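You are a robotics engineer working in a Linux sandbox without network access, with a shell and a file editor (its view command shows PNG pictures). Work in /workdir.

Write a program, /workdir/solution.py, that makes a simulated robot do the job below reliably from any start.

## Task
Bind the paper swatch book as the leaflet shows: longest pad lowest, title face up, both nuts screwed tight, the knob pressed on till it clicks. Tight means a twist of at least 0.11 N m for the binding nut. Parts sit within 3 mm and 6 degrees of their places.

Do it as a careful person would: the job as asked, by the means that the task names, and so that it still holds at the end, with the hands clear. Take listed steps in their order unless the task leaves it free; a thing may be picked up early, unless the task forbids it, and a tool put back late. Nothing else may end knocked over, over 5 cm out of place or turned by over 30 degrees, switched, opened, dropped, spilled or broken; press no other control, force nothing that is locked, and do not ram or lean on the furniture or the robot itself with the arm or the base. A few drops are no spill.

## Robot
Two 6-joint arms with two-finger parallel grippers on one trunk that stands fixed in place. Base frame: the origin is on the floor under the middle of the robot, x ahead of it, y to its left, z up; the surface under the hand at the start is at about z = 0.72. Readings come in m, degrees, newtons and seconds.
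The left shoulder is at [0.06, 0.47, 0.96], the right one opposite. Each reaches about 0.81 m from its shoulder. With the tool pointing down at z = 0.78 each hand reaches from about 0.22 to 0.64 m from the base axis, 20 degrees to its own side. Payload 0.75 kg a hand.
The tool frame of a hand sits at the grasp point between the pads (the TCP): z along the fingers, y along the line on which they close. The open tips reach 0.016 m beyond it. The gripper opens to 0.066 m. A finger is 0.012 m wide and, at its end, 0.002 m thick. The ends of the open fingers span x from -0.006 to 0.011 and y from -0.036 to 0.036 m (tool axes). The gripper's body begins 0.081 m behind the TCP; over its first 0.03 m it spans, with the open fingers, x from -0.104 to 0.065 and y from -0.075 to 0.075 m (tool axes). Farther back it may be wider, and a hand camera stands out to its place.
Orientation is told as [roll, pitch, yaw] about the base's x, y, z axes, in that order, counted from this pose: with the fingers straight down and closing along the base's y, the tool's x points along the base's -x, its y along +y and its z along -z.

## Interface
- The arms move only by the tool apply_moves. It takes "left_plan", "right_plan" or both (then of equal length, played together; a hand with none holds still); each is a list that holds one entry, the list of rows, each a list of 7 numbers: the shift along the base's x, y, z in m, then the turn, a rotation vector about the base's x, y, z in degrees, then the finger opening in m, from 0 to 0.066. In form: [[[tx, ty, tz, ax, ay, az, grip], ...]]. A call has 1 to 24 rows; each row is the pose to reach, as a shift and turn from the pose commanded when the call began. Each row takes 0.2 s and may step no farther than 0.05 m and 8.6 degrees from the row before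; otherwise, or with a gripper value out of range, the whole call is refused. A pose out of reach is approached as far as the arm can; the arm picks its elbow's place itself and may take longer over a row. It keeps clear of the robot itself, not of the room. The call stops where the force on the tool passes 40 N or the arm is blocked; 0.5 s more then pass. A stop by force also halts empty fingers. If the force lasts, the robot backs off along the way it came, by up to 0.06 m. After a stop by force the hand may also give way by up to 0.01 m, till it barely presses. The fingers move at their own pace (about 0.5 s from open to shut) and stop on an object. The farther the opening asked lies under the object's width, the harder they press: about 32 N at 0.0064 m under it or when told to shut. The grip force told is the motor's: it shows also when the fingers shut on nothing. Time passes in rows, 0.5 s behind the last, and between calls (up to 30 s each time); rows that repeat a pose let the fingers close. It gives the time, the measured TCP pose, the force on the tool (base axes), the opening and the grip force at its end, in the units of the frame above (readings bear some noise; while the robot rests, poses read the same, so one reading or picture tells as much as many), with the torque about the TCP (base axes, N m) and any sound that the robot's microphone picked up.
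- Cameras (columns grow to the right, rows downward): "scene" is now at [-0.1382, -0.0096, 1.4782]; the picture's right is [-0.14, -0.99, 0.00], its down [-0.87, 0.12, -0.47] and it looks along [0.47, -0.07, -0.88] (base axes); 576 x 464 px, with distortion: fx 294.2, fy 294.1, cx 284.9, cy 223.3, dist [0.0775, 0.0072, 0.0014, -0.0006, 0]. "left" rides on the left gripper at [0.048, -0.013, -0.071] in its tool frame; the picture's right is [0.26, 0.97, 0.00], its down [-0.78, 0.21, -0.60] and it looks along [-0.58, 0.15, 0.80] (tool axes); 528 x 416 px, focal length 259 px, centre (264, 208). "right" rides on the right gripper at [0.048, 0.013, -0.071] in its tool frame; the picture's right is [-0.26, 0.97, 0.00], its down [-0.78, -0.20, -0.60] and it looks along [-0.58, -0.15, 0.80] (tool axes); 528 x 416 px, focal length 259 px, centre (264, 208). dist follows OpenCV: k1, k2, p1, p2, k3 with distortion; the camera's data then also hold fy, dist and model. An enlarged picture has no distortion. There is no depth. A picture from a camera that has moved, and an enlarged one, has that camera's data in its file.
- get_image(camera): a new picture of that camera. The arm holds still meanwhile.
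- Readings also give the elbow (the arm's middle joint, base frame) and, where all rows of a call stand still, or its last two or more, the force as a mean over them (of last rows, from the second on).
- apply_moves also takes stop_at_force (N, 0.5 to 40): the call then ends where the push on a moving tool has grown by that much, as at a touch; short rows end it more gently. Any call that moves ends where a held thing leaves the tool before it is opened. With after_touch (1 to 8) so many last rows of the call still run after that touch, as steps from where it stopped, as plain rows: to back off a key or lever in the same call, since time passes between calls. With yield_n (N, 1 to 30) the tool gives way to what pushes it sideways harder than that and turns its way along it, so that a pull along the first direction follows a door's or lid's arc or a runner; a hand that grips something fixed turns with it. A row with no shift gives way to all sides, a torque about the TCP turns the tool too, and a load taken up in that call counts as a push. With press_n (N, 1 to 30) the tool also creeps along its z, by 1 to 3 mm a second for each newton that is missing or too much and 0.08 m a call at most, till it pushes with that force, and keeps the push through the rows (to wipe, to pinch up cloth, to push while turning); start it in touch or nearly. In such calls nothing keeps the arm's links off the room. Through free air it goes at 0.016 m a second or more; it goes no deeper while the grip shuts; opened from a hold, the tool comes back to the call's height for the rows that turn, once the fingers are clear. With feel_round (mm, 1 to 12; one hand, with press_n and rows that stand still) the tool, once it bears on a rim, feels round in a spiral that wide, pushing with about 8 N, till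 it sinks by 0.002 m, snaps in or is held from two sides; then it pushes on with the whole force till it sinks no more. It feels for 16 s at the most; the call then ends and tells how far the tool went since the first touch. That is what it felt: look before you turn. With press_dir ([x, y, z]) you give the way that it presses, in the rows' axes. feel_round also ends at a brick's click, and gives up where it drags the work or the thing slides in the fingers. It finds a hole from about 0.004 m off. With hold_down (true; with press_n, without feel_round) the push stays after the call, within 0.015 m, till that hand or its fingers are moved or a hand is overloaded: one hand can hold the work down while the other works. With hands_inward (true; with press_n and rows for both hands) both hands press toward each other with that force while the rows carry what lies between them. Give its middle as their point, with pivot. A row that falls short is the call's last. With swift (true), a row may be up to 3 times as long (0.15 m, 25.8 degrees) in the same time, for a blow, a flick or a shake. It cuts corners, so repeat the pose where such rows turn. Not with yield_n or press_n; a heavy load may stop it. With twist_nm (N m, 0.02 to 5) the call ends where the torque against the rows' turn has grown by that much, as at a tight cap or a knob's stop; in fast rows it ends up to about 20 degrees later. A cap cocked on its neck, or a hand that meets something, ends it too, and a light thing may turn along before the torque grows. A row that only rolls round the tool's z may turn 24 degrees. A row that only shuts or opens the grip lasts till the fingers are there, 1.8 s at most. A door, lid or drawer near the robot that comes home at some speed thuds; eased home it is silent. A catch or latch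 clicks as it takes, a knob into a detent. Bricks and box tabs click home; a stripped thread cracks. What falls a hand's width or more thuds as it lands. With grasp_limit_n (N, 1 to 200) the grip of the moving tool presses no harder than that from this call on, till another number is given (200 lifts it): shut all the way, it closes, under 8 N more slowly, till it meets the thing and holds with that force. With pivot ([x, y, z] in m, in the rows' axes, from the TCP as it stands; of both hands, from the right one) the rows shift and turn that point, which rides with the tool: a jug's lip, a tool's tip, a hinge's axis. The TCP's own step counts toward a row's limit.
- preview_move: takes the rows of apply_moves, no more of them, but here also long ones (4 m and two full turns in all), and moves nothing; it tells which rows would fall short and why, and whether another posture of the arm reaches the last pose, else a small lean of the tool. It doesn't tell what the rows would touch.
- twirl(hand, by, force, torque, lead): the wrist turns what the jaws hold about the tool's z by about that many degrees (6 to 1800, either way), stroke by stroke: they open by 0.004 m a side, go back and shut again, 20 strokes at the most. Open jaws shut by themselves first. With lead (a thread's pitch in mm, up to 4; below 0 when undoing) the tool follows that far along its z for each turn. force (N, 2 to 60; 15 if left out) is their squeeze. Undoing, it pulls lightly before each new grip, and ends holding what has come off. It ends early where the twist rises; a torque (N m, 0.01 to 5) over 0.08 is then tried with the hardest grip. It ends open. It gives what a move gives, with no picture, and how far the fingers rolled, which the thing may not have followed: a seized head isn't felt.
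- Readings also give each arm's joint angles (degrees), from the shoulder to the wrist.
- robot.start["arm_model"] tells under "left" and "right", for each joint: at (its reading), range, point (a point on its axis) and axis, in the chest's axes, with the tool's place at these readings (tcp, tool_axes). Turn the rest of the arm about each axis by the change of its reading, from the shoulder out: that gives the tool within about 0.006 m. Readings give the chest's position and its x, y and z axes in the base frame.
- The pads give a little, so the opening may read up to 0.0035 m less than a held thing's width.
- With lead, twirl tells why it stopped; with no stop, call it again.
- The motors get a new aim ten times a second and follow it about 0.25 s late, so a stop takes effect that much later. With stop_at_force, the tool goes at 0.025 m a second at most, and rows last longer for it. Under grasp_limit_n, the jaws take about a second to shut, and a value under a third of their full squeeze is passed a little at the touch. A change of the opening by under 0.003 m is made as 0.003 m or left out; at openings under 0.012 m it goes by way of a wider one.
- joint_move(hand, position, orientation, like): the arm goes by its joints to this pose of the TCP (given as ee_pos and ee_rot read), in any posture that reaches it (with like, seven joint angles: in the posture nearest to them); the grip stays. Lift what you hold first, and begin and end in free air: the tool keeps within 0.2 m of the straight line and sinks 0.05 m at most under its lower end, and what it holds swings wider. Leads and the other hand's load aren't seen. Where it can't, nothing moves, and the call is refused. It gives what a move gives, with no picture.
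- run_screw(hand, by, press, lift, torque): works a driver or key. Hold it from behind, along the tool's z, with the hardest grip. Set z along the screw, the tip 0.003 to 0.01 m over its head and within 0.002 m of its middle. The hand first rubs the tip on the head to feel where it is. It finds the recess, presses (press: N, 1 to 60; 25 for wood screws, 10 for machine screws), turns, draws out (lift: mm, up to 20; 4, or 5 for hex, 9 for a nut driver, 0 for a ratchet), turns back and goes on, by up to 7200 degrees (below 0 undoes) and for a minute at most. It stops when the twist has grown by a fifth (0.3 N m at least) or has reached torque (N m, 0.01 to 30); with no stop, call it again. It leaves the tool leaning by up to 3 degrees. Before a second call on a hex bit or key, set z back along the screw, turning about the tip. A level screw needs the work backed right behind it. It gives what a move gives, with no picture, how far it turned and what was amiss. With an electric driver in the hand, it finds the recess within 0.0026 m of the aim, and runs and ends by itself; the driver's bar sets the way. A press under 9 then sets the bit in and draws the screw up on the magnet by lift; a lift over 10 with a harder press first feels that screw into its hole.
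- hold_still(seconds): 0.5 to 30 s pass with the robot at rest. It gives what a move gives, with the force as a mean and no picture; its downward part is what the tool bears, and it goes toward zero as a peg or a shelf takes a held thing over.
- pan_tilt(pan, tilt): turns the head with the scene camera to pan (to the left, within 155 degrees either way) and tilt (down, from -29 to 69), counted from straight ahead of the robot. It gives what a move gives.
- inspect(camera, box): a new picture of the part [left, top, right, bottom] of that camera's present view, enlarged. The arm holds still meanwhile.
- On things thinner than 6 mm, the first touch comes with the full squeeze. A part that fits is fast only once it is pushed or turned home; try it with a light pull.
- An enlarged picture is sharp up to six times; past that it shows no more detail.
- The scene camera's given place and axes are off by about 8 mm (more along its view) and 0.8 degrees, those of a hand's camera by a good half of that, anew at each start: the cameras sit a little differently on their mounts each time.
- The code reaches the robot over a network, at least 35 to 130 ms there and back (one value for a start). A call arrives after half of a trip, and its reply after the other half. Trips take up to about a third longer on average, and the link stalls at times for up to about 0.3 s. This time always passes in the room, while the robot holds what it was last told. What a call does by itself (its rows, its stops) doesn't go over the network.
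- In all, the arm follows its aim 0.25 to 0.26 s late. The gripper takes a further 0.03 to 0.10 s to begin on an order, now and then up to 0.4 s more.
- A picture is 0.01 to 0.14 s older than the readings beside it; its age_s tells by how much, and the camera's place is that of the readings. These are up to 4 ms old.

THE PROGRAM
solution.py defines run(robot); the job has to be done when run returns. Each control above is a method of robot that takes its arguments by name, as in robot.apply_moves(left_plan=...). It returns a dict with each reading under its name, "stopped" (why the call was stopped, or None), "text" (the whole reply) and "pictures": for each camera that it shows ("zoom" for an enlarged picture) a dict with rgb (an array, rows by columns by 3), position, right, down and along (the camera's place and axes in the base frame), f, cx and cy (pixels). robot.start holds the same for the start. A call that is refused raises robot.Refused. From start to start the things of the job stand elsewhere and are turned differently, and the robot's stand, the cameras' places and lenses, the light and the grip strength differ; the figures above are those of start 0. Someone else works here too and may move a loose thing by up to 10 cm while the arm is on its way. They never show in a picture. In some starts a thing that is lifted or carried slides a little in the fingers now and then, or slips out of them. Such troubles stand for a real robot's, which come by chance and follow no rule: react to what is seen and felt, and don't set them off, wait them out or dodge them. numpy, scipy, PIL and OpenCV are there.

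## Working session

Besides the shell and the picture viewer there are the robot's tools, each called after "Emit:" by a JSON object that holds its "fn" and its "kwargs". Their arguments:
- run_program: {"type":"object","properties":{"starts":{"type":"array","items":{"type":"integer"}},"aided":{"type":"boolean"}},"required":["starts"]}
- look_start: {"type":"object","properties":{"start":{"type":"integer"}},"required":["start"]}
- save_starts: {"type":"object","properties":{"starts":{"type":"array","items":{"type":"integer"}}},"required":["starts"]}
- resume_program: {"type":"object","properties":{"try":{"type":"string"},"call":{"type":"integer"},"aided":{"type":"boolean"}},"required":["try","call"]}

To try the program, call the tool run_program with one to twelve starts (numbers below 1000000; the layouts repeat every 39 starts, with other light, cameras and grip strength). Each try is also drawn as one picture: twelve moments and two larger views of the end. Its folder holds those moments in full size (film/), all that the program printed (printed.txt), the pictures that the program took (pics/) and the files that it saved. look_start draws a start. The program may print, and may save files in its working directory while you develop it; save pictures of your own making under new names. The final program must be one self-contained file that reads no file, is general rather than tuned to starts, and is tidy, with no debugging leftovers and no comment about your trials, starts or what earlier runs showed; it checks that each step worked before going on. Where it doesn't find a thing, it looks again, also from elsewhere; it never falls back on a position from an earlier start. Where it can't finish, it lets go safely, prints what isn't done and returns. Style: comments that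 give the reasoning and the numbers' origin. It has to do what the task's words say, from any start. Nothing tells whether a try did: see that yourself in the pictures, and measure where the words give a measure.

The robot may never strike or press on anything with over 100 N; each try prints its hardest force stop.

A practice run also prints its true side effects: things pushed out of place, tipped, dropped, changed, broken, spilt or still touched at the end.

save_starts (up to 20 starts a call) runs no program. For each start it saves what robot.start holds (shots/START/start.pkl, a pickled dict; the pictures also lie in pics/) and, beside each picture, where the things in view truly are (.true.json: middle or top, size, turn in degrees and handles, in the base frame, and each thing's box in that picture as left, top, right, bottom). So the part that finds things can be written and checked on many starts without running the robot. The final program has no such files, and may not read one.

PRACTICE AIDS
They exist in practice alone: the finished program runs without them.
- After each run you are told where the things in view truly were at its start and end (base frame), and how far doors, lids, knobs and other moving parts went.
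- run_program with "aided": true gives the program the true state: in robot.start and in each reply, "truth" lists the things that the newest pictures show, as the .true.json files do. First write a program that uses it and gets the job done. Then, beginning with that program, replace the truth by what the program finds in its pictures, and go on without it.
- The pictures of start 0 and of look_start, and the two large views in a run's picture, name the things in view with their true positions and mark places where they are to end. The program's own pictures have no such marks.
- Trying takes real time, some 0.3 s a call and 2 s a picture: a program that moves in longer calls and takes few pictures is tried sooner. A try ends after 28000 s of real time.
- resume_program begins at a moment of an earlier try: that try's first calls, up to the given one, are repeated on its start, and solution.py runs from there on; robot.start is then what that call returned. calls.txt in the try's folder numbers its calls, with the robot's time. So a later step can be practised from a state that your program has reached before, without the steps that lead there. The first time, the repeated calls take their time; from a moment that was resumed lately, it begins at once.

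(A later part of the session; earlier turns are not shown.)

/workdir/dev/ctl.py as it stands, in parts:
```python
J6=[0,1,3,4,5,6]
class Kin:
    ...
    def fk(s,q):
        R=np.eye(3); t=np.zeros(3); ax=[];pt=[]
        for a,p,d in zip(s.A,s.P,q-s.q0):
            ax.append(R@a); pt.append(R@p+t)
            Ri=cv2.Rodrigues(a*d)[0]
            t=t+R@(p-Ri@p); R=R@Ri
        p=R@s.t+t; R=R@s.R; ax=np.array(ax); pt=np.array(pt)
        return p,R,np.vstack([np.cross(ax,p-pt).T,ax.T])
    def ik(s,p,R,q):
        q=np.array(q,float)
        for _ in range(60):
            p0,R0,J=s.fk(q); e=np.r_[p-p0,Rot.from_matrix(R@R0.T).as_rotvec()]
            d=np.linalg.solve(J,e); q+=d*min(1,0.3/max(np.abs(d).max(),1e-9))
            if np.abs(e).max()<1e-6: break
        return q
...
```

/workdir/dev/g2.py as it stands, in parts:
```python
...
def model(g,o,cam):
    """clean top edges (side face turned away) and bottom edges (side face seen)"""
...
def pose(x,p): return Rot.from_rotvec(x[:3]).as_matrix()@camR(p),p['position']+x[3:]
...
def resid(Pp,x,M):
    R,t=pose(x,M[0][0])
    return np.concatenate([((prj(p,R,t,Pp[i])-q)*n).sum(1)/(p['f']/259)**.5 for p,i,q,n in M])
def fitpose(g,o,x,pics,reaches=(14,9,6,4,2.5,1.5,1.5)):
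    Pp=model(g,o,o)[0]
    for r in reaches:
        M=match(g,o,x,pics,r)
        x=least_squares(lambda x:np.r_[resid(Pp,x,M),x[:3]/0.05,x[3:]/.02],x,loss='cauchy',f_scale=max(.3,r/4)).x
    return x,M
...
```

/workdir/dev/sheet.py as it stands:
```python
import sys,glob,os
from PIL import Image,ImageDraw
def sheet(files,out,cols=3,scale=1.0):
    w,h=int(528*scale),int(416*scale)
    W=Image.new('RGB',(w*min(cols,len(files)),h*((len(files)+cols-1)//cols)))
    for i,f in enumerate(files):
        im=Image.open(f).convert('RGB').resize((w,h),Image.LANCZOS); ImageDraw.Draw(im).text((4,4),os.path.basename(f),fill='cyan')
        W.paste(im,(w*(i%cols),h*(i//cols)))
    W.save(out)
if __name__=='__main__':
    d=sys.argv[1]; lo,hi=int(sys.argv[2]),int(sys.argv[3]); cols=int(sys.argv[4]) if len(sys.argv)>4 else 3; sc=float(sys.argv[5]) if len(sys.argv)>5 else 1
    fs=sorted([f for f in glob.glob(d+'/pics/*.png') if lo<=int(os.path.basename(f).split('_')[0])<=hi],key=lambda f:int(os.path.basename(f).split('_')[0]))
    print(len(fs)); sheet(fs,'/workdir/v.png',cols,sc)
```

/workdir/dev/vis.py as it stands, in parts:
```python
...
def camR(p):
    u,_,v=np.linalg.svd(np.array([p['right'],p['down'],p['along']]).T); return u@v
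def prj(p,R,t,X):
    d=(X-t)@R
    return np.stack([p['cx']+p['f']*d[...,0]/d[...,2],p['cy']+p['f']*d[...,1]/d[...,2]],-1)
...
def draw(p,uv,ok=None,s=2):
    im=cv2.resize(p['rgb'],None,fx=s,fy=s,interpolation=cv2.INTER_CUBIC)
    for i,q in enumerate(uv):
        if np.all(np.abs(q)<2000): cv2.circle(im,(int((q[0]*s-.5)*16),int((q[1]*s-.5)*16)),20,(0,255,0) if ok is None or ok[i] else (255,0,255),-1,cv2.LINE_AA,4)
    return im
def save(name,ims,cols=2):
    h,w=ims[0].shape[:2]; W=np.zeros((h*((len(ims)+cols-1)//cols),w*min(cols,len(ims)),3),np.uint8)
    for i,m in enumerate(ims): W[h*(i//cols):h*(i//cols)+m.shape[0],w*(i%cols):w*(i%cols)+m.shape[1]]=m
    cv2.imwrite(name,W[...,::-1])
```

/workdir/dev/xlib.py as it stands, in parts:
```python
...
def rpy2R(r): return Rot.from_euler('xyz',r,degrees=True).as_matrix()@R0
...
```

View /workdir/start0/pics/000_scene.png

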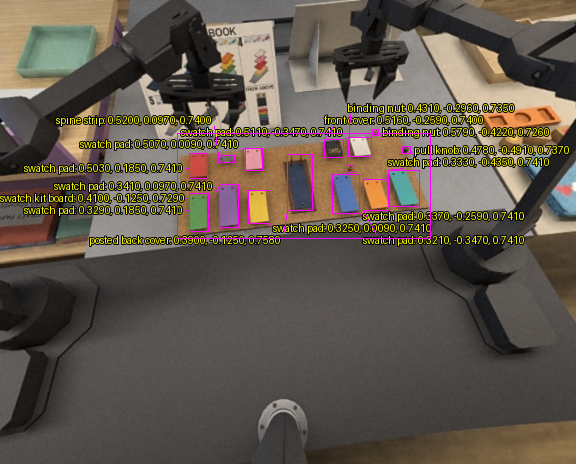

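```bash
cd /workdir/dev; cat > g4.py <<'E'
from g2 import *
import sys
g,_=pickle.load(open('g2.pkl','rb')); print(g)
res={}
for st in (1,20,10,9):
    L=pickle.load(open(f'../runs/007_start{st}/log.pkl','rb')); o=np.r_[L[0]['book'],.729]
    last=None; prev={'left':None,'right':None}; ims=[]
    for e in L:
        if 'left_ee_pos' in e['reply']: last=e['reply']
        if e['fn']!='get_image' or e['tag'][0]!='cal': continue
        h=e['tag'][1]; p=e['reply']['pictures'][h]; best=None
        Pp=model(g,o,o)[0]
        starts=[np.r_[rx,ry,rz,0,0,0.003] for rx in(-.05,0,.05) for ry in(-.05,0,.05) for rz in (0,)]
        if prev[h] is not None: starts=[prev[h]]+starts
        for k,x0 in enumerate(starts):
            try: x,M=fitpose(g,o,x0,[p])
            except Exception as ex: continue
            r=resid(Pp,x,M); sc=(np.abs(r)<.7).sum()
            if best is None or sc>best[0]: best=(sc,x,len(r),M)
            if k==0 and prev[h] is not None and sc>.8*len(r) and sc>100: break
        sc,x,n,M=best; prev[h]=x
        R,t=pose(x,p); v=np.array([0,0,0.085]); tip=(t+R@v)-(p['position']+camR(p)@v)
        print(st,h,np.round(last[h+'_ee_pos'],2),sc,n,'rot',np.degrees(x[:3]),'pos',x[3:]*1000,'tip',tip*1000)
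        res.setdefault((st,h),[]).append(dict(x=x,sc=sc,n=n,last=last,R=camR(p),t=p['position']))
        ims.append(draw(p,prj(p,R,t,Pp[M[0][1]]),s=1))
    if st==1: save('../v.png',ims,4)
pickle.dump(res,open('g4.pkl','wb'))
E
time python3 g4.py
```

```text
{'Lo': np.float64(98.21634584801694), 'Wo': np.float64(38.68064594905987), 'zj': np.float64(4.472331641991111), 'Li': np.float64(86.86607409698773), 'Wi': np.float64(27.137095603269568), 'e': np.float64(12.171199451536932), 's': np.float64(14.921179060626557), 'rh': np.float64(3.0552738181681542)}
1 right [ 0.41 -0.33  0.92] 215 215 rot [-0.12 -0.21  2.03] pos [-3.71 -0.25 -3.91] tip [-3.46 -1.64 -4.04]
1 right [ 0.41 -0.21  0.92] 313 315 rot [-0.25 -0.56  2.  ] pos [-4.   -1.08 -3.15] tip [-3.05 -2.42 -3.41]
1 right [ 0.5  -0.31  0.85] 244 244 rot [-0.85  0.26  1.86] pos [-2.    1.68 -4.33] tip [-2.78 -0.13 -4.43]
1 right [ 0.39 -0.23  0.8 ] 63 66 rot [-0.49  0.09  2.14] pos [-3.47  2.18 -2.46] tip [-4.09  0.14 -2.52]
1 right [ 0.43 -0.11  0.86] 215 221 rot [-0.92 -0.39  1.69] pos [-3.58 -0.4  -3.56] tip [-3.26 -2.16 -3.79]
1 right [ 0.43 -0.11  0.81] 123 132 rot [-1.1   0.2   1.73] pos [-2.04  1.06 -3.94] tip [-2.7  -0.87 -4.14]
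1 right [ 0.33 -0.38  0.93] 613 654 rot [0.24 0.44 2.22] pos [ 2.38  3.9  -2.91] tip [-0.12  4.32 -2.73]
1 right [ 0.41 -0.36  0.89] 85 85 rot [0.88 0.6  2.2 ] pos [ 4.49 -3.76 -1.59] tip [ 4.3  -0.87 -2.3 ]
1 left [0.42 0.21 0.92] 286 287 rot [ 1.73 -1.26 -3.06] pos [ 6.05 -3.9   3.36] tip [7.51 0.19 2.5 ]
1 left [0.42 0.08 0.92] 398 406 rot [ 1.62 -1.69 -2.97] pos [ 1.92 -8.48  3.6 ] tip [ 4.52 -5.08  3.08]
1 left [0.51 0.23 0.85] 241 245 rot [ 2.12 -1.21 -3.23] pos [ 4.93 -5.76  4.58] tip [ 6.09 -1.8   3.85]
1 left [0.38 0.18 0.8 ] 84 85 rot [ 1.38 -1.25 -3.62] pos [ 5.92 -4.75  3.47] tip [ 6.92 -0.63  2.43]
1 left [0.48 0.18 0.8 ] 120 122 rot [ 1.89 -1.31 -3.6 ] pos [  1.57 -10.11   4.15] tip [ 2.99 -6.81  3.7 ]
1 left [0.36 0.16 0.79] 122 123 rot [ 1.48 -1.49 -3.66] pos [ 5.   -6.28  5.26] tip [ 6.6  -2.67  4.44]
1 left [0.33 0.35 0.92] 507 564 rot [ 2.43 -0.73 -3.36] pos [2.64 6.19 3.2 ] tip [0.67 9.05 1.15]
1 left [0.42 0.18 0.89] 156 158 rot [ 2.15 -0.39 -3.12] pos [-8.27 -1.17 -0.73] tip [-7.08 -1.24  0.1 ]
20 right [ 0.46 -0.28  0.92] 264 264 rot [-2.58 -3.32  3.46] pos [-2.26 15.06  5.8 ] tip [2.38 9.57 4.  ]
20 right [ 0.46 -0.18  0.92] 330 334 rot [-1.97 -3.98  3.29] pos [-7.01 16.3   6.83] tip [-1.07 11.98  5.17]
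20 right [ 0.55 -0.28  0.85] 235 235 rot [-2.35 -2.68  4.29] pos [-1.27 18.56  6.96] tip [ 1.67 13.91  5.66]
20 right [ 0.44 -0.21  0.8 ] 77 79 rot [-1.44 -3.09  4.53] pos [-0.65 17.48  6.6 ] tip [ 2.44 12.74  4.34]
20 right [ 0.49 -0.08  0.86] 230 233 rot [-1.18 -3.75  3.86] pos [-9.14 19.88  9.72] tip [-4.3  17.28  8.67]
20 right [ 0.49 -0.08  0.81] 139 145 rot [-1.   -3.37  4.33] pos [-6.6  20.05  9.57] tip [-2.66 17.96  8.85]
20 right [ 0.33 -0.4   0.93] 513 559 rot [-2.82 -2.44  3.72] pos [ 6.24 -0.79  3.47] tip [ 5.99 -3.84  1.29]
20 right [ 0.46 -0.33  0.89] 63 63 rot [-1.59 -2.97  3.61] pos [-7.25 -2.96 -2.08] tip [-2.77 -1.7   0.93]
20 left [0.47 0.26 0.92] 141 232 rot [ 1.19  0.97 -1.13] pos [  8.12   9.5  -11.94] tip [  6.69  11.78 -11.49]
20 left [0.47 0.15 0.92] 294 325 rot [ 3.26 -1.18 -1.35] pos [-0.48 -2.93 -9.18] tip [ 1.28  2.26 -9.46]
20 left [0.55 0.29 0.85] 217 223 rot [ 3.49 -0.76 -1.58] pos [-0.4  -5.25 -6.93] tip [ 0.41  0.26 -7.83]
20 left [0.43 0.25 0.79] 64 67 rot [ 3.44 -0.92 -2.43] pos [-0.98 -3.52 -5.47] tip [-0.21  2.63 -6.69]
20 left [0.53 0.24 0.8 ] 62 82 rot [ 0.52 -0.39 -2.11] pos [-1.06  5.16 -8.53] tip [-0.82  6.28 -8.67]
20 left [0.42 0.22 0.79] 91 93 rot [ 3.19 -1.57 -2.36] pos [ 0.1  -4.93 -5.02] tip [ 1.9   0.57 -6.23]
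20 left [0.33 0.37 0.92] 253 501 rot [ 0.04  0.03 -2.16] pos [  2.32   0.66 -34.73] tip [  0.36   0.6  -34.77]
20 left [0.47 0.25 0.89] 129 136 rot [ 3.92 -0.43 -1.64] pos [ 2.23 -2.87 -8.98] tip [ 3.21  0.37 -7.49]
10 right [ 0.38 -0.39  0.95] 304 306 rot [ 0.34  0.1  -1.44] pos [5.22 1.93 1.86] tip [5.32 3.37 1.98]
10 right [ 0.38 -0.25  0.94] 242 245 rot [ 0.5   0.19 -1.44] pos [3.08 3.35 2.09] tip [2.8  4.93 2.2 ]
10 right [ 0.47 -0.35  0.87] 212 212 rot [ 0.56 -0.04 -1.33] pos [5.42 0.46 2.72] tip [5.97 1.74 2.91]
10 right [ 0.36 -0.28  0.82] 143 148 rot [ 0.28 -0.32 -1.47] pos [5.11 0.75 1.56] tip [6.07 2.13 1.44]
10 right [ 0.4  -0.15  0.88] 235 245 rot [ 0.92  0.02 -1.3 ] pos [3.4  1.98 2.88] tip [3.7  3.74 3.13]
10 right [ 0.4  -0.15  0.83] 207 210 rot [ 0.89 -0.22 -1.35] pos [4.11 0.78 3.19] tip [4.92 2.36 3.47]
10 right [ 0.29 -0.32  0.94] 441 447 rot [-0.27 -0.14 -1.49] pos [ 1.15 -4.92  0.83] tip [ 2.71 -5.52  0.6 ]
10 right [ 0.38 -0.4   0.91] 233 233 rot [-0.19  0.23 -1.5 ] pos [-5.15 -0.08  0.71] tip [-5.97 -1.62  0.58]
10 left [0.42 0.11 0.92] 298 298 rot [-0.98  0.23  1.16] pos [5.45 4.6  1.37] tip [5.27 2.6  1.63]
10 left [ 0.42 -0.02  0.92] 407 413 rot [-0.98  0.49  1.08] pos [6.   1.13 3.  ] tip [ 5.28 -0.69  3.17]
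10 left [0.51 0.12 0.85] 265 266 rot [-1.09  0.09  1.2 ] pos [4.27 5.87 2.4 ] tip [4.41 3.96 2.67]
10 left [0.38 0.08 0.79] 76 80 rot [-0.71  0.13  1.43] pos [4.42 5.37 1.86] tip [4.57 3.52 2.1 ]
10 left [0.49 0.08 0.8 ] 135 135 rot [-1.12  0.38  1.26] pos [5.86 3.62 4.27] tip [5.55 1.8  4.54]
10 left [0.37 0.05 0.79] 124 127 rot [-0.68  0.13  1.28] pos [4.29 4.83 2.53] tip [4.35 3.35 2.73]
10 left [0.33 0.35 0.92] 496 601 rot [-0.46  0.02  1.3 ] pos [-3.51  6.35  1.05] tip [-2.41  5.88  1.44]
10 left [0.42 0.08 0.89] 155 157 rot [-0.64  0.53  1.09] pos [-6.2  -3.16  1.41] tip [-7.11 -3.04  0.81]
9 right [ 0.43 -0.36  0.94] 227 229 rot [-1.64 -0.49  3.73] pos [ 1.44 -0.87 -0.2 ] tip [ 1.84 -5.55 -0.64]
9 right [ 0.43 -0.24  0.93] 223 224 rot [-1.76 -1.21  3.74] pos [ 1.06  0.48 -0.34] tip [ 2.96 -4.1  -0.93]
9 right [ 0.51 -0.34  0.86] 287 288 rot [-2.16 -0.1   3.86] pos [0.62 0.24 0.51] tip [-0.33 -4.25 -0.14]
9 right [ 0.4  -0.27  0.81] 108 115 rot [-1.29 -0.27  4.06] pos [ 0.56 -0.54  0.52] tip [-0.29 -5.02 -0.05]
9 right [ 0.45 -0.14  0.87] 190 210 rot [-2.19 -1.15  3.64] pos [-0.19  0.05 -0.07] tip [ 0.71 -4.3  -0.9 ]
9 right [ 0.45 -0.14  0.82] 189 194 rot [-2.32 -0.4   3.7 ] pos [0.01 0.09 0.45] tip [-0.45 -4.12 -0.3 ]
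9 right [ 0.29 -0.36  0.94] 431 437 rot [-0.73 -0.42  3.98] pos [-1.48 -0.65  0.02] tip [-4.7  -0.96 -0.6 ]
9 right [ 0.42 -0.38  0.91] 180 180 rot [-0.8  -0.45  4.04] pos [-0.76  3.04 -0.58] tip [0.99 5.71 0.06]
9 left [0.47 0.16 0.92] 275 276 rot [ 1.38  0.85 -1.46] pos [8.07 2.83 1.9 ] tip [6.79 5.57 2.28]
9 left [0.47 0.03 0.92] 404 405 rot [ 1.85  0.25 -1.45] pos [ 7.26 -0.57  1.74] tip [6.98 2.64 1.94]
9 left [0.56 0.17 0.86] 257 258 rot [ 1.67  0.81 -1.28] pos [6.72 3.34 3.35] tip [5.32 6.14 3.28]
9 left [0.43 0.13 0.79] 78 82 rot [ 1.35  0.6  -1.51] pos [7.58 4.46 2.37] tip [6.54 7.24 2.55]
9 left [0.54 0.13 0.8 ] 109 109 rot [ 1.9   0.37 -1.39] pos [6.78 0.85 2.72] tip [6.05 3.87 2.53]
9 left [0.41 0.11 0.78] 126 131 rot [ 1.8   0.33 -1.42] pos [7.62 4.09 3.95] tip [6.94 7.26 3.84]
9 left [0.33 0.35 0.92] 473 515 rot [ 0.66  0.77 -1.76] pos [-0.34  7.69  2.92] tip [-2.78  8.44  2.34]
9 left [0.47 0.13 0.89] 154 154 rot [ 1.12  0.47 -1.71] pos [-5.4  -1.34  1.98] tip [-5.55 -1.41  1.87]
real	0m28.938s
user	0m28.834s
sys	0m0.175s
```

```bash
cd /workdir/dev; cat > g5.py <<'E'
from g2 import *
exec(open('xlib.py').read()); exec(open('ctl.py').read())
res=pickle.load(open('g4.pkl','rb'))
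for (st,h),D in res.items():
    L=pickle.load(open(f'../runs/007_start{st}/log.pkl','rb')); K=Kin(L[0]['reply']['arm_model'][h])
    D=[d for d in D if d['sc']>.85*d['n']]
    for d in D:
        r=d['last']; d['p']=np.array(r[h+'_ee_pos']); d['Rt']=rpy2R(r[h+'_ee_rot'])
        d['q']=K.ik(d['p'],d['Rt'],np.radians(np.array(r[h+'_joint angles'])[J6]))
        d['Rm']=d['Rt'].T@d['R']; d['tm']=d['Rt'].T@(d['t']-d['p'])
        d['RT']=Rot.from_rotvec(d['x'][:3]).as_matrix()@d['R']; d['tT']=d['t']+d['x'][3:]
    def f(v,flex):
        out=[]
        for d in D:
            J=K.fk(d['q'])[2]
            q=d['q']+v[:6]
            if flex: q=q+v[12:18]*J[2]
            p,R,_=K.fk(q); Rc=R@Rot.from_rotvec(v[6:9]).as_matrix()@d['Rm']; tc=p+R@(d['tm']+v[9:12])
            a=np.array([0,0,.13])
            out.append(np.r_[Rot.from_matrix(Rc@d['RT'].T).as_rotvec(degrees=True)*3,((tc+Rc@a)-(d['tT']+d['RT']@a))*1000])
        return np.array(out)
    for flex in(0,1):
        v=least_squares(lambda v:np.r_[f(v,flex).ravel(),v[:6]/.05*.2,v[6:9]/.01*.2,v[9:12]/.004*.2,v[12:]/.05*.2],np.zeros(18)).x
        r=f(v,flex)
        print(st,h,len(D),'dq',np.degrees(v[:6]),'mr',np.degrees(v[6:9]),'mt',v[9:12]*1000,'fl',np.degrees(v[12:]) if flex else '','rms',np.sqrt((r**2).mean(0))/[3,3,3,1,1,1])
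E
python3 g5.py
```

```text
1 right 8 dq [-0.26 -0.02  0.1   0.56 -0.06 -2.62] mr [-0.25  0.35 -0.08] mt [-4.56 -0.99  1.59] fl  rms [0.1  0.14 0.06 0.34 0.29 0.48]
1 right 8 dq [-0.3   0.67 -0.17  0.63 -0.14 -2.7 ] mr [-0.26  0.4  -0.1 ] mt [-4.54 -0.93  0.65] fl [ 0.    1.26 -0.81 -1.09 -0.09  0.  ] rms [0.09 0.11 0.06 0.3  0.24 0.31]
1 left 8 dq [ 0.86  0.23 -0.4  -2.16  0.64 -1.35] mr [-0.31  0.45  0.05] mt [ 6.49 -2.15 -0.47] fl  rms [0.07 0.06 0.04 0.17 0.39 0.34]
1 left 8 dq [ 0.85  0.41 -0.73 -2.18  0.64 -1.36] mr [-0.29  0.45  0.06] mt [ 6.56 -2.25 -0.65] fl [ 0.    0.32 -1.12 -2.35  0.82  0.  ] rms [0.06 0.06 0.04 0.2  0.34 0.27]
20 right 8 dq [ 1.74 -0.6   1.03 -3.57 -2.31 -0.08] mr [-0.6   0.16 -0.17] mt [ 3.17 -4.75 -2.18] fl  rms [0.1  0.22 0.08 0.59 0.91 0.79]
20 right 8 dq [ 1.78 -1.31  1.64 -3.59 -2.31 -0.06] mr [-0.6   0.16 -0.15] mt [ 3.13 -4.82 -1.26] fl [-0.   -1.18  1.9   0.55 -2.72  0.01] rms [0.1  0.16 0.07 0.56 0.91 0.72]
20 left 5 dq [ 1.27  1.   -1.14 -4.06  1.65  1.4 ] mr [0.11 0.25 0.04] mt [-2.79 -2.52  5.  ] fl  rms [0.11 0.11 0.12 0.23 0.41 0.37]
20 left 5 dq [ 1.3   0.65 -1.5  -4.07  1.89  1.37] mr [0.15 0.19 0.04] mt [-3.12 -2.71  6.3 ] fl [ 0.   -0.38 -1.26 -3.12  3.97  0.01] rms [0.1  0.12 0.09 0.14 0.37 0.14]
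10 right 8 dq [ 0.09  0.04 -0.06 -0.13  0.05  1.55] mr [0.27 0.07 0.13] mt [ 5.34 -2.43 -1.03] fl  rms [0.07 0.08 0.03 0.29 0.22 0.1 ]
10 right 8 dq [ 0.09  0.11 -0.25 -0.12  0.07  1.53] mr [0.26 0.09 0.12] mt [ 5.34 -2.39 -0.99] fl [-0.    0.19 -0.63 -1.72 -0.19 -0.  ] rms [0.06 0.07 0.02 0.27 0.2  0.11]
10 left 7 dq [-0.18 -0.39  0.46  0.74 -0.3   0.8 ] mr [ 0.    0.24 -0.05] mt [ 5.62 -2.97  0.04] fl  rms [0.07 0.05 0.05 0.22 0.25 0.23]
10 left 7 dq [-0.17 -0.52  0.45  0.73 -0.32  0.81] mr [ 0.01  0.26 -0.04] mt [ 5.7  -2.95  0.3 ] fl [-0.   -0.15 -0.15 -0.88 -0.72  0.  ] rms [0.07 0.05 0.04 0.23 0.22 0.21]
9 right 8 dq [ 0.38  0.1  -0.07 -1.   -0.04 -2.93] mr [-0.35  0.07 -0.22] mt [-0.27  5.02  0.32] fl  rms [0.08 0.12 0.06 0.24 0.35 0.38]
9 right 8 dq [ 0.43 -0.33 -0.09 -1.04 -0.04 -2.87] mr [-0.35  0.05 -0.19] mt [-0.13  5.04  0.77] fl [ 0.   -0.79 -0.22  2.23 -0.77  0.  ] rms [0.07 0.08 0.06 0.15 0.25 0.31]
9 left 8 dq [-0.06  0.43 -0.68 -0.5   1.35 -1.59] mr [-0.08 -0.24  0.03] mt [ 6.21 -4.37 -1.62] fl  rms [0.07 0.09 0.05 0.24 0.52 0.45]
9 left 8 dq [-0.06  0.75 -0.88 -0.5   1.35 -1.57] mr [-0.1  -0.24  0.05] mt [ 6.26 -4.45 -1.97] fl [ 0.    0.5  -0.53 -0.04  0.12  0.  ] rms [0.07 0.09 0.05 0.2  0.54 0.39]
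```

```bash
cd /workdir; python3 - <<'E'
import sys; sys.path.insert(0,'dev')
from sheet import sheet
d='runs/007_start1/pics/'; e='runs/007_start20/pics/'
sheet([d+'004_right.png',d+'009_zoom.png',d+'012_zoom.png',d+'015_zoom.png',d+'028_right.png',d+'035_right.png'],'v.png',3,1)
E
```

```text
(no output)
```

View /workdir/v.png

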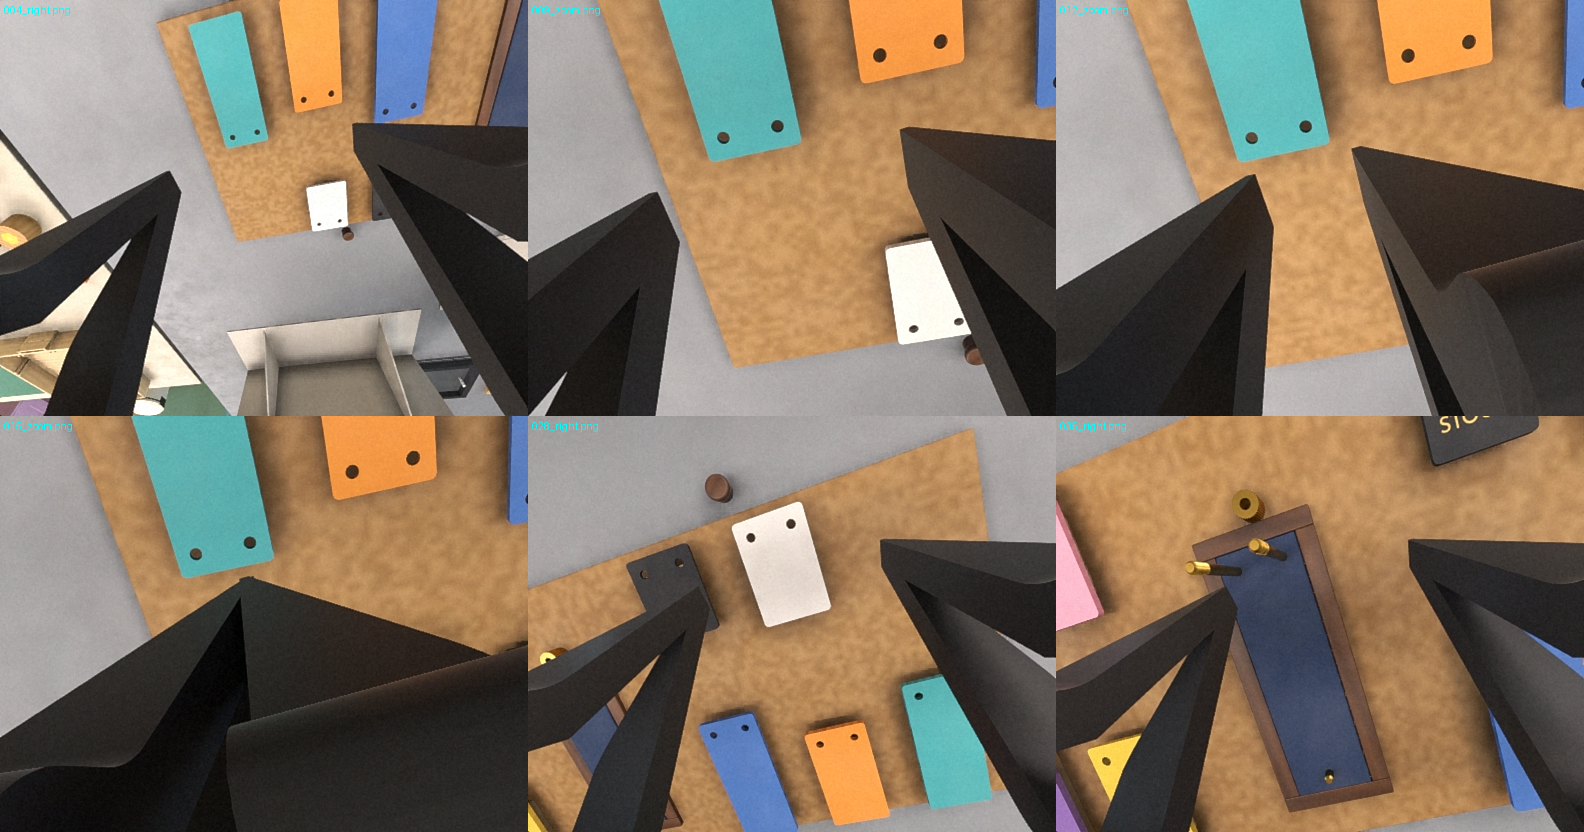

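```bash
cd /workdir/dev; python3 - <<'E'
import pickle,numpy as np
L=pickle.load(open('../runs/007_start1/log.pkl','rb'))
r=L[0]['reply']; print({k:v for k,v in r.items() if k not in('truth','text')})
print(r['truth'] if not isinstance(r['truth'],dict) else r['truth'].keys())
e=[e for e in L if e['fn']=='get_image'][5]; p=e['reply']['pictures']['right']; print({k:v for k,v in p.items() if k!='rgb'}); print(e['reply'].keys())
e=[e for e in L if e['fn']=='apply_moves'][5]; print(e['reply'])
E
```

```text
{'stopped': None, 'time_s': 0.0, 'left_ee_pos': [0.3213, 0.1483, 1.061], 'left_ee_rot': [0.9, 0.8, -0.2], 'left_ft_force': [-1.2, -0.6, 0.3], 'left_ft_torque': [0.03, 0.03, 0.0], 'left_grip_width': 0.0661, 'left_finger_force': 0.1, 'left_joint angles': [50.9, 11.7, 0.0, 74.6, 0.0, 94.9, 50.6], 'left_elbow': [0.1352, 0.3769, 1.2419], 'right_ee_pos': [0.3239, -0.1395, 1.0263], 'right_ee_rot': [-1.0, 0.7, 0.2], 'right_ft_force': [-0.2, -0.3, 0.1], 'right_ft_torque': [-0.04, -0.02, 0.01], 'right_grip_width': 0.0661, 'right_finger_force': 0.1, 'right_joint angles': [51.4, 13.3, 0.0, 79.0, 0.0, 88.9, 51.1], 'right_elbow': [0.139, -0.371, 1.2382], 'chest position': [0.0001, -0.0001, 0.96], 'chest axes': [[1.0, 0.0, 0.0], [0.0, 1.0, 0.0], [0.0, 0.0, 1.0]], 'head pan, tilt': [-1.8, 45.9], 'arm_model': {'left': {'at': [50.91, 11.74, 0.0, 74.61, 0.02, 94.88, 50.62], 'range': [[-175.0, 175.0], [-104.0, 70.0], [0.0, 0.0], [2.0, 178.0], [-175.0, 175.0], [-105.0, 126.0], [-175.0, 175.0]], 'point': [[0.06, 0.47, -0.048], [0.06, 0.47, 0.0], [0.06, 0.47, 0.0], [0.1353, 0.3774, 0.2816], [0.2611, 0.2224, 0.2943], [0.324, 0.145, 0.3007], [0.3226, 0.1467, 0.196]], 'axis': [[0.0, 0.0, -1.0], [0.7762, 0.6305, 0.0], [0.0, 0.0, 0.0], [0.7762, 0.6305, 0.0], [-0.6292, 0.7746, -0.0636], [0.7762, 0.6305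, -0.0003], [0.0138, -0.0165, 0.9998]], 'slides': [False, False, False, False, False, False, False], 'tcp': [0.3213, 0.1483, 0.101], 'tool_axes': [[-0.9999, 0.0043, 0.0131], [0.0045, 0.9999, 0.0164], [-0.013, 0.0165, -0.9998]]}, 'right': {'at': [51.41, 13.35, 0.0, 78.96, -0.04, 88.91, 51.11], 'range': [[-175.0, 175.0], [-104.0, 70.0], [0.0, 0.0], [2.0, 178.0], [-175.0, 175.0], [-105.0, 126.0], [-175.0, 175.0]], 'point': [[0.06, -0.47, -0.0481], [0.06, -0.47, 0.0], [0.06, -0.47, 0.0], [0.1394, -0.3706, 0.2781], [0.264, -0.2144, 0.2701], [0.3263, -0.1363, 0.2661], [0.325, -0.1381, 0.1613]], 'axis': [[0.0, 0.0, 1.0], [-0.7816, 0.6238, 0.0], [0.0, 0.0, 0.0], [-0.7816, 0.6238, 0.0], [0.6233, 0.781, -0.0403], [-0.7816, 0.6238, -0.0007], [-0.0127, -0.0169, -0.9998]], 'slides': [False, False, False, False, False, False, False], 'tcp': [0.3239, -0.1397, 0.0664], 'tool_axes': [[-0.9999, -0.0042, 0.012], [-0.0044, 0.9998, -0.0169], [-0.0119, -0.0169, -0.9998]]}}}
[{'name': 'swatch pad', 'centre': [0.341, 0.147, 0.741], 'size': [0.052, 0.142, 0.004], 'yaw': -90.0, 'tilt': 0, 'foot_top_z': [0.739, 0.743]}, {'name': 'swatch pad', 'centre': [0.337, -0.209, 0.741], 'size': [0.052, 0.134, 0.004], 'yaw': -90.0, 'tilt': 0, 'foot_top_z': [0.739, 0.743]}, {'name': 'swatch pad', 'centre': [0.333, -0.385, 0.741], 'size': [0.052, 0.126, 0.004], 'yaw': -90.0, 'tilt': 0, 'foot_top_z': [0.739, 0.743]}, {'name': 'swatch pad', 'centre': [0.329, 0.235, 0.741], 'size': [0.052, 0.118, 0.004], 'yaw': -90.0, 'tilt': 0, 'foot_top_z': [0.739, 0.743]}, {'name': 'swatch pad', 'centre': [0.325, 0.059, 0.741], 'size': [0.052, 0.11, 0.004], 'yaw': -90.0, 'tilt': 0, 'foot_top_z': [0.739, 0.743]}, {'name': 'swatch pad', 'centre': [0.321, -0.297, 0.741], 'size': [0.052, 0.102, 0.004], 'yaw': -90.0, 'tilt': 0, 'foot_top_z':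 [0.739, 0.743]}, {'name': 'swatch pad', 'centre': [0.503, 0.235, 0.741], 'size': [0.052, 0.094, 0.004], 'yaw': -90.0, 'tilt': 0, 'foot_top_z': [0.739, 0.743]}, {'name': 'swatch pad', 'centre': [0.507, 0.059, 0.741], 'size': [0.052, 0.086, 0.004], 'yaw': -90.0, 'tilt': 0, 'foot_top_z': [0.739, 0.743]}, {'name': 'swatch pad', 'centre': [0.511, -0.297, 0.741], 'size': [0.052, 0.078, 0.004], 'yaw': -90.0, 'tilt': 0, 'foot_top_z': [0.739, 0.743]}, {'name': 'front cover', 'centre': [0.516, -0.209, 0.74], 'size': [0.052, 0.068, 0.003], 'yaw': -90.0, 'tilt': 0, 'foot_top_z': [0.739, 0.742]}, {'name': 'spine strip', 'centre': [0.52, 0.147, 0.74], 'size': [0.052, 0.024, 0.003], 'yaw': -90.0, 'tilt': 0, 'foot_top_z': [0.739, 0.742]}, {'name': 'binding nut', 'centre': [0.58, 0.118, 0.726], 'size': [0.016, 0.016, 0.013], 'yaw': 155.0, 'tilt': 0, 'foot_top_z': [0.72, 0.733]}, {'name': 'binding nut', 'centre': [0.497, -0.08, 0.735], 'size': [0.016, 0.016, 0.013], 'yaw': -179.0, 'tilt': 0, 'foot_top_z': [0.729, 0.742]}, {'name': 'pull knob', 'centre': [0.579, -0.269, 0.728], 'size': [0.018, 0.018, 0.017], 'yaw': -6.0, 'tilt': 0, 'foot_top_z': [0.72, 0.737]}, {'name': 'posted back cover', 'centre': [0.39, -0.075, 0.758], 'size': [0.052, 0.172, 0.057], 'yaw': -90.0, 'tilt': 0, 'foot_top_z': [0.729, 0.786]}, {'name': 'swatch kit board', 'centre': [0.41, -0.075, 0.729], 'size': [0.74, 0.3, 0.019], 'yaw': -90.0, 'tilt': 0, 'foot_top_z': [0.72, 0.739]}]
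{'position': array([ 0.4435, -0.3292,  1.0037]), 'right': array([ 0.0707, -0.9961, -0.0538]), 'down': array([-0.9106, -0.0864,  0.4041]), 'along': array([-0.4071,  0.0204, -0.9132]), 'f': 259.1, 'cx': 264.0, 'cy': 208.0, 'age_s': 0.054}
dict_keys(['stopped', 'text', 'taken', 'truth', 'pictures'])
{'stopped': None, 'text': "time_s: 13.6\nleft_ee_pos: [0.3285, 0.3497, 0.9743]\nleft_ee_rot: [0.5, 1.2, 0.0]\nleft_ft_force: [3.0, -2.1, -0.2]\nleft_ft_torque: [0.01, 0.06, 0.11]\nleft_grip_width: 0.0661\nleft_finger_force: 0.0\nleft_joint angles: [24.1, -8.7, 0.0, 116.5, 0.1, 73.6, 24.1]\nleft_elbow: [0.0719, 0.4649, 1.2658]\nright_ee_pos: [0.3285, -0.3501, 0.9741]\nright_ee_rot: [1.0, 0.5, 89.5]\nright_ft_force: [5.0, 2.2, -0.3]\nright_ft_torque: [0.06, 0.01, -0.09]\nright_grip_width: 0.0658\nright_finger_force: 0.1\nright_joint angles: [24.1, -8.9, 0.0, 116.7, -0.1, 73.3, -65.4]\nright_elbow: [0.0709, -0.465, 1.2662]\nright joints allow a turn about the tool's z of: [240.0, -100.0]\nchest position: [0.0001, -0.0001, 0.96]\nchest axes: [[1.0, 0.0, 0.0], [0.0, 1.0, 0.0], [0.0, 0.0, 1.0]]\nhead pan, tilt: [-1.8, 45.9]", 'time_s': 13.6, 'left_ee_pos': [0.3285, 0.3497, 0.9743], 'left_ee_rot': [0.5, 1.2, 0.0], 'left_ft_force': [3.0, -2.1, -0.2], 'left_ft_torque': [0.01, 0.06, 0.11], 'left_grip_width': 0.0661, 'left_finger_force': 0.0, 'left_joint angles': [24.1, -8.7, 0.0, 116.5, 0.1, 73.6, 24.1], 'left_elbow': [0.0719, 0.4649, 1.2658], 'right_ee_pos': [0.3285, -0.3501, 0.9741], 'right_ee_rot': [1.0, 0.5, 89.5], 'right_ft_force': [5.0, 2.2, -0.3], 'right_ft_torque': [0.06, 0.01, -0.09], 'right_grip_width': 0.0658, 'right_finger_force': 0.1, 'right_joint angles': [24.1, -8.9, 0.0, 116.7, -0.1, 73.3, -65.4], 'right_elbow': [0.0709, -0.465, 1.2662], "right joints allow a turn about the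 tool's z of": [240.0, -100.0], 'chest position': [0.0001, -0.0001, 0.96], 'chest axes': [[1.0, 0.0, 0.0], [0.0, 1.0, 0.0], [0.0, 0.0, 1.0]], 'head pan, tilt': [-1.8, 45.9], 'truth': [{'name': 'swatch pad', 'centre': [0.341, 0.147, 0.741], 'size': [0.052, 0.142, 0.004], 'yaw': -90.0, 'tilt': 0, 'foot_top_z': [0.739, 0.743]}, {'name': 'swatch pad', 'centre': [0.337, -0.209, 0.741], 'size': [0.052, 0.134, 0.004], 'yaw': -90.0, 'tilt': 0, 'foot_top_z': [0.739, 0.743]}, {'name': 'swatch pad', 'centre': [0.333, -0.385, 0.741], 'size': [0.052, 0.126, 0.004], 'yaw': -90.0, 'tilt': 0, 'foot_top_z': [0.739, 0.743]}, {'name': 'swatch pad', 'centre': [0.329, 0.235, 0.741], 'size': [0.052, 0.118, 0.004], 'yaw': -90.0, 'tilt': 0, 'foot_top_z': [0.739, 0.743]}, {'name': 'swatch pad', 'centre': [0.325, 0.059, 0.741], 'size': [0.052, 0.11, 0.004], 'yaw': -90.0, 'tilt': 0, 'foot_top_z': [0.739, 0.743]}, {'name': 'swatch pad', 'centre': [0.321, -0.297, 0.741], 'size': [0.052, 0.102, 0.004], 'yaw': -90.0, 'tilt': 0, 'foot_top_z': [0.739, 0.743]}, {'name': 'swatch pad', 'centre': [0.503, 0.235, 0.741], 'size': [0.052, 0.094, 0.004], 'yaw': -90.0, 'tilt': 0, 'foot_top_z': [0.739, 0.743]}, {'name': 'swatch pad', 'centre': [0.507, 0.059, 0.741], 'size': [0.052, 0.086, 0.004], 'yaw': -90.0, 'tilt': 0, 'foot_top_z': [0.739, 0.743]}, {'name': 'swatch pad', 'centre': [0.511, -0.297, 0.741], 'size': [0.052, 0.078, 0.004], 'yaw': -90.0, 'tilt': 0, 'foot_top_z': [0.739, 0.743]}, {'name': 'front cover', 'centre': [0.516, -0.209, 0.74], 'size': [0.052, 0.068, 0.003], 'yaw': -90.0, 'tilt': 0, 'foot_top_z': [0.739, 0.742]}, {'name': 'spine strip', 'centre': [0.52, 0.147, 0.74], 'size': [0.052, 0.024, 0.003], 'yaw': -90.0, 'tilt': 0, 'foot_top_z': [0.739, 0.742]}, {'name': 'binding nut', 'centre': [0.58,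 0.118, 0.726], 'size': [0.016, 0.016, 0.013], 'yaw': 155.0, 'tilt': 0, 'foot_top_z': [0.72, 0.733]}, {'name': 'binding nut', 'centre': [0.497, -0.08, 0.735], 'size': [0.016, 0.016, 0.013], 'yaw': -179.0, 'tilt': 0, 'foot_top_z': [0.729, 0.742]}, {'name': 'pull knob', 'centre': [0.579, -0.269, 0.728], 'size': [0.018, 0.018, 0.017], 'yaw': -6.0, 'tilt': 0, 'foot_top_z': [0.72, 0.737]}, {'name': 'posted back cover', 'centre': [0.39, -0.075, 0.758], 'size': [0.052, 0.172, 0.057], 'yaw': -90.0, 'tilt': 0, 'foot_top_z': [0.729, 0.786]}, {'name': 'swatch kit board', 'centre': [0.41, -0.075, 0.729], 'size': [0.74, 0.3, 0.019], 'yaw': -90.0, 'tilt': 0, 'foot_top_z': [0.72, 0.739]}], 'pictures': {}}
```

```bash
cd /workdir/dev; cat > arm.py <<'E'
import numpy as np, pickle, cv2
from scipy.spatial.transform import Rotation as Rot
from scipy.optimize import least_squares
rad=np.radians; deg=np.degrees
DOWN=np.diag([-1.,1,-1])
def rx(a): c,s=np.cos(a),np.sin(a); return np.array([[1,0,0],[0,c,-s],[0,s,c]])
def ry(a): c,s=np.cos(a),np.sin(a); return np.array([[c,0,s],[0,1,0],[-s,0,c]])
def rz(a): c,s=np.cos(a),np.sin(a); return np.array([[c,-s,0],[s,c,0],[0,0,1]])
def expm(v): return cv2.Rodrigues(np.asarray(v,float))[0]
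def logm(R): return Rot.from_matrix(R).as_rotvec()
def rpy2R(r): return Rot.from_euler('xyz',r,degrees=True).as_matrix()@DOWN
def R2rpy(R): return Rot.from_matrix(R@DOWN).as_euler('xyz',degrees=True)
def lean(yaw,th,flip=True): return rz(rad(yaw))@ry(-rad(th))@rz(np.pi*flip)@DOWN
J6=[0,1,3,4,5,6]; FLANGE=ry(-np.pi/2)@DOWN
class Chain:
    def __init__(s,m,chest):
        P=np.array(m['point'])+chest; s.sign=np.sign(m['axis'][0][2]); s.sh=P[1]
        u=P[3]-P[1]; s.upper=np.linalg.norm(u); s.bend=np.arccos(u[2]/s.upper)-rad(m['at'][1])
        s.fore=np.linalg.norm(P[5]-P[3]); s.hand=np.linalg.norm(np.array(m['tcp'])+chest-P[5]); s.range=rad(m['range'])[J6]
    def fk(s,q):
        B=rz(s.sign*q[0]); F=B@ry(q[1]+q[2]-np.pi/2); R=F@rx(s.sign*q[3])@ry(q[4])@rx(s.sign*q[5])@FLANGE
        return s.sh+B@ry(q[1]+s.bend)[:,2]*s.upper+F[:,0]*s.fore+R[:,2]*s.hand,R
    def ik(s,p,R):
        w=p-s.hand*R[:,2]-s.sh; d=np.linalg.norm(w)
        if d>=s.upper+s.fore-1e-4: return None
        az=np.arctan2(w[1],w[0]); a=np.arccos(w[2]/d)-np.arccos((s.upper**2+d*d-s.fore**2)/(2*s.upper*d))
        e=np.pi-np.arccos((s.upper**2+s.fore**2-d*d)/(2*s.upper*s.fore))
        M=(rz(az)@ry(a+e-np.pi/2)).T@R@FLANGE.T
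        return np.array([s.sign*az,a-s.bend,e+s.bend,s.sign*np.arctan2(M[1,0],-M[2,0]),np.arccos(M[0,0]),s.sign*np.arctan2(M[0,1],M[0,2])])
LO=rad([-.3,-2.03,-1.05,-.25,-.17,-.4]); HI=rad([.3,-.42,-.12,.12,.12,.38])
class X:
    def __init__(s,robot):
        s.r=robot; s.log=[]; s.last=robot.start; s.n=0
        s.log.append(dict(fn='start',reply={k:v for k,v in robot.start.items() if k!='pictures'}))
    def call(s,fn,tag=None,**k):
        r=getattr(s.r,fn)(**k); s.n+=1
        if 'left_ee_pos' in r: s.last=r
        s.log.append(dict(fn=fn,n=s.n,tag=tag,k=k,reply=r))
        if r.get('stopped'): print(s.n,fn,'STOP',r['stopped'])
        return r
    def save(s): pickle.dump(s.log,open('log.pkl','wb'))
class Arm:
    def __init__(s,x,h):
        s.x=x;s.h=h;s.K=Chain(x.r.start['arm_model'][h],np.array([0,0,.96])); s.cal=np.zeros(12); s.grip=.066; s.qc=s.q(); s.mount=None
        s.lo=LO.copy(); s.hi=HI.copy()
    def get(s,k): return s.x.last[s.h+'_'+k]
    def q(s): return s.K.ik(np.array(s.get('ee_pos')),rpy2R(s.get('ee_rot')))
    def pose(s,q=None): return s.K.fk((s.q() if q is None else q)+s.cal[:6])
    def ik(s,p,R): return s.K.ik(np.array(p,float),R)-s.cal[:6]
    def cam(s,q,cal=None):
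        c=s.cal if cal is None else cal; p,R=s.K.fk(q+c[:6]); return R@expm(c[6:9])@s.mount[0],p+R@(s.mount[1]+c[9:12])
    def pic(s,tag=None):
        p=s.x.call('get_image',tag,camera=s.h)['pictures'][s.h]; p['q']=s.q(); p['h']=s.h
        if s.mount is None:
            t,R=s.K.fk(p['q']); u,_,v=np.linalg.svd(np.array([p['right'],p['down'],p['along']]).T); s.mount=(R.T@u@v,R.T@(p['position']-t))
        p['pose']=s.cam(p['q']); p['tool']=s.pose(); return p
    def zoom(s,X,z,tag=None):
        R,t=s.cam(s.q()); d=(X-t)@R; c=np.array([264,208])+259.1*d[:2]/d[2]; w,hh=528/z/2,416/z/2
        x=min(max(c[0],w),528-w); y=min(max(c[1],hh),416-hh)
        p=s.x.call('inspect',tag,camera=s.h,box=[int(x-w),int(y-hh),int(x+w),int(y+hh)])['pictures']['zoom']; p['q']=s.q(); p['h']=s.h; p['pose']=(R,t); p['tool']=s.pose(); return p
    def ff(s,qs,q0):
        e=qs-q0; w=np.clip(e/rad(.1),-1,1)
        return qs+(s.hi+s.lo)/2+w*(s.hi-s.lo)/2
    def rows(s,Q,tag=None,**k):
        for i in range(0,len(Q),24):
            p0,R0=s.K.fk(s.qc); rows=[]
            for qc in Q[i:i+24]:
                p,R=s.K.fk(qc); rows.append([*(p-p0),*deg(logm(R@R0.T)),s.grip])
            s.qc=qc; r=s.x.call('apply_moves',tag,**{s.h+'_plan':[np.array(rows).tolist()]},**k)
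            if r['stopped']: break
        return r
    def line(s,p,R=None,step=.01,astep=5,hold=0,tag=None,**k):
        p0,R0=s.pose(); R=R0 if R is None else R; rv=logm(R@R0.T); p=np.array(p,float)
        n=int(max(1,np.ceil(np.linalg.norm(p-p0)/step),np.ceil(deg(np.linalg.norm(rv))/astep)))
        Q=[s.q()]+[s.ik(p0+(p-p0)*(i+1)/n,expm(rv*(i+1)/n)@R0) for i in range(n)]
        Q=[s.ff(b,a+(b-a)*(1-n)) for a,b in zip(Q,Q[1:])]
        return s.rows(Q+Q[-1:]*hold,tag,**k)
    def jump(s,qc,tag=None):
        p,R=s.K.fk(qc); s.qc=qc
        return s.x.call('joint_move',tag,hand=s.h,position=p.tolist(),orientation=R2rpy(R).tolist(),like=np.insert(deg(qc),2,0).tolist())
    def go(s,p,R,tag=None): return s.jump(s.ff(s.ik(p,R),s.q()),tag)
    def settle(s,p,R,tol=.0004,n=6,tag='settle'):
        out=[]
        for i in range(n):
            s.go(p,R,tag); out.append(round(np.linalg.norm(s.pose()[0]-p)*1000,2))
            if out[-1]<tol*1000: break
        return out
    def fingers(s,w,n=1,tag=None,**k):
        s.grip=w; return s.rows([s.qc]*n,tag,**k)
E
python3 - <<'E'
exec(open('arm.py').read())
L=pickle.load(open('../runs/007_start1/log.pkl','rb'))
for h in('left','right'):
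    K=Chain(L[0]['reply']['arm_model'][h],np.array([0,0,.96])); print(K.upper,deg(K.bend),K.fore,K.hand)
    E=[];F=[]
    for e in L:
        r=e['reply']
        if h+'_ee_pos' not in r: continue
        q=K.ik(np.array(r[h+'_ee_pos']),rpy2R(r[h+'_ee_rot'])); E.append(deg(q)-np.array(r[h+'_joint angles'])[J6])
        p,R=K.fk(q); F.append(np.r_[p-r[h+'_ee_pos'],logm(R@rpy2R(r[h+'_ee_rot']).T)])
    print(np.mean(E,0).round(3),np.std(E,0).round(3),np.abs(F).max())
for s in range(39):
    S=pickle.load(open(f'../shots/{s}/start.pkl','rb'))
    print([ (round(K.upper,4),round(deg(K.bend),2),round(K.fore,4),round(K.hand,4)) for K in [Chain(S['arm_model'][h],np.array([0,0,.96])) for h in('left','right')]][0],end=' ') if s<8 else 0
E
```

```text
0.30584867173162616 11.22890578833781 0.2999704318762101 0.1997455130910329
[ 0.     0.002 -0.011 -0.002  0.006  0.019] [0.038 0.039 0.045 0.085 0.051 0.067] 9.768640813810715e-16
0.3058174782447857 11.232123679602736 0.2999534963956913 0.19974336034021253
[ 0.008  0.01  -0.015  0.011 -0.01   0.022] [0.033 0.041 0.053 0.074 0.068 0.061] 6.219044513580999e-16
(np.float64(0.3058), np.float64(11.24), np.float64(0.3), np.float64(0.1998)) (np.float64(0.3058), np.float64(11.23), np.float64(0.3), np.float64(0.1997)) (np.float64(0.3059), np.float64(11.23), np.float64(0.3), np.float64(0.1997)) (np.float64(0.3059), np.float64(11.22), np.float64(0.3), np.float64(0.1997)) (np.float64(0.3059), np.float64(11.22), np.float64(0.3), np.float64(0.1997)) (np.float64(0.3058), np.float64(11.22), np.float64(0.3), np.float64(0.1997)) (np.float64(0.3058), np.float64(11.22), np.float64(0.3001), np.float64(0.1997)) (np.float64(0.3059), np.float64(11.22), np.float64(0.3), np.float64(0.1997)) 
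```

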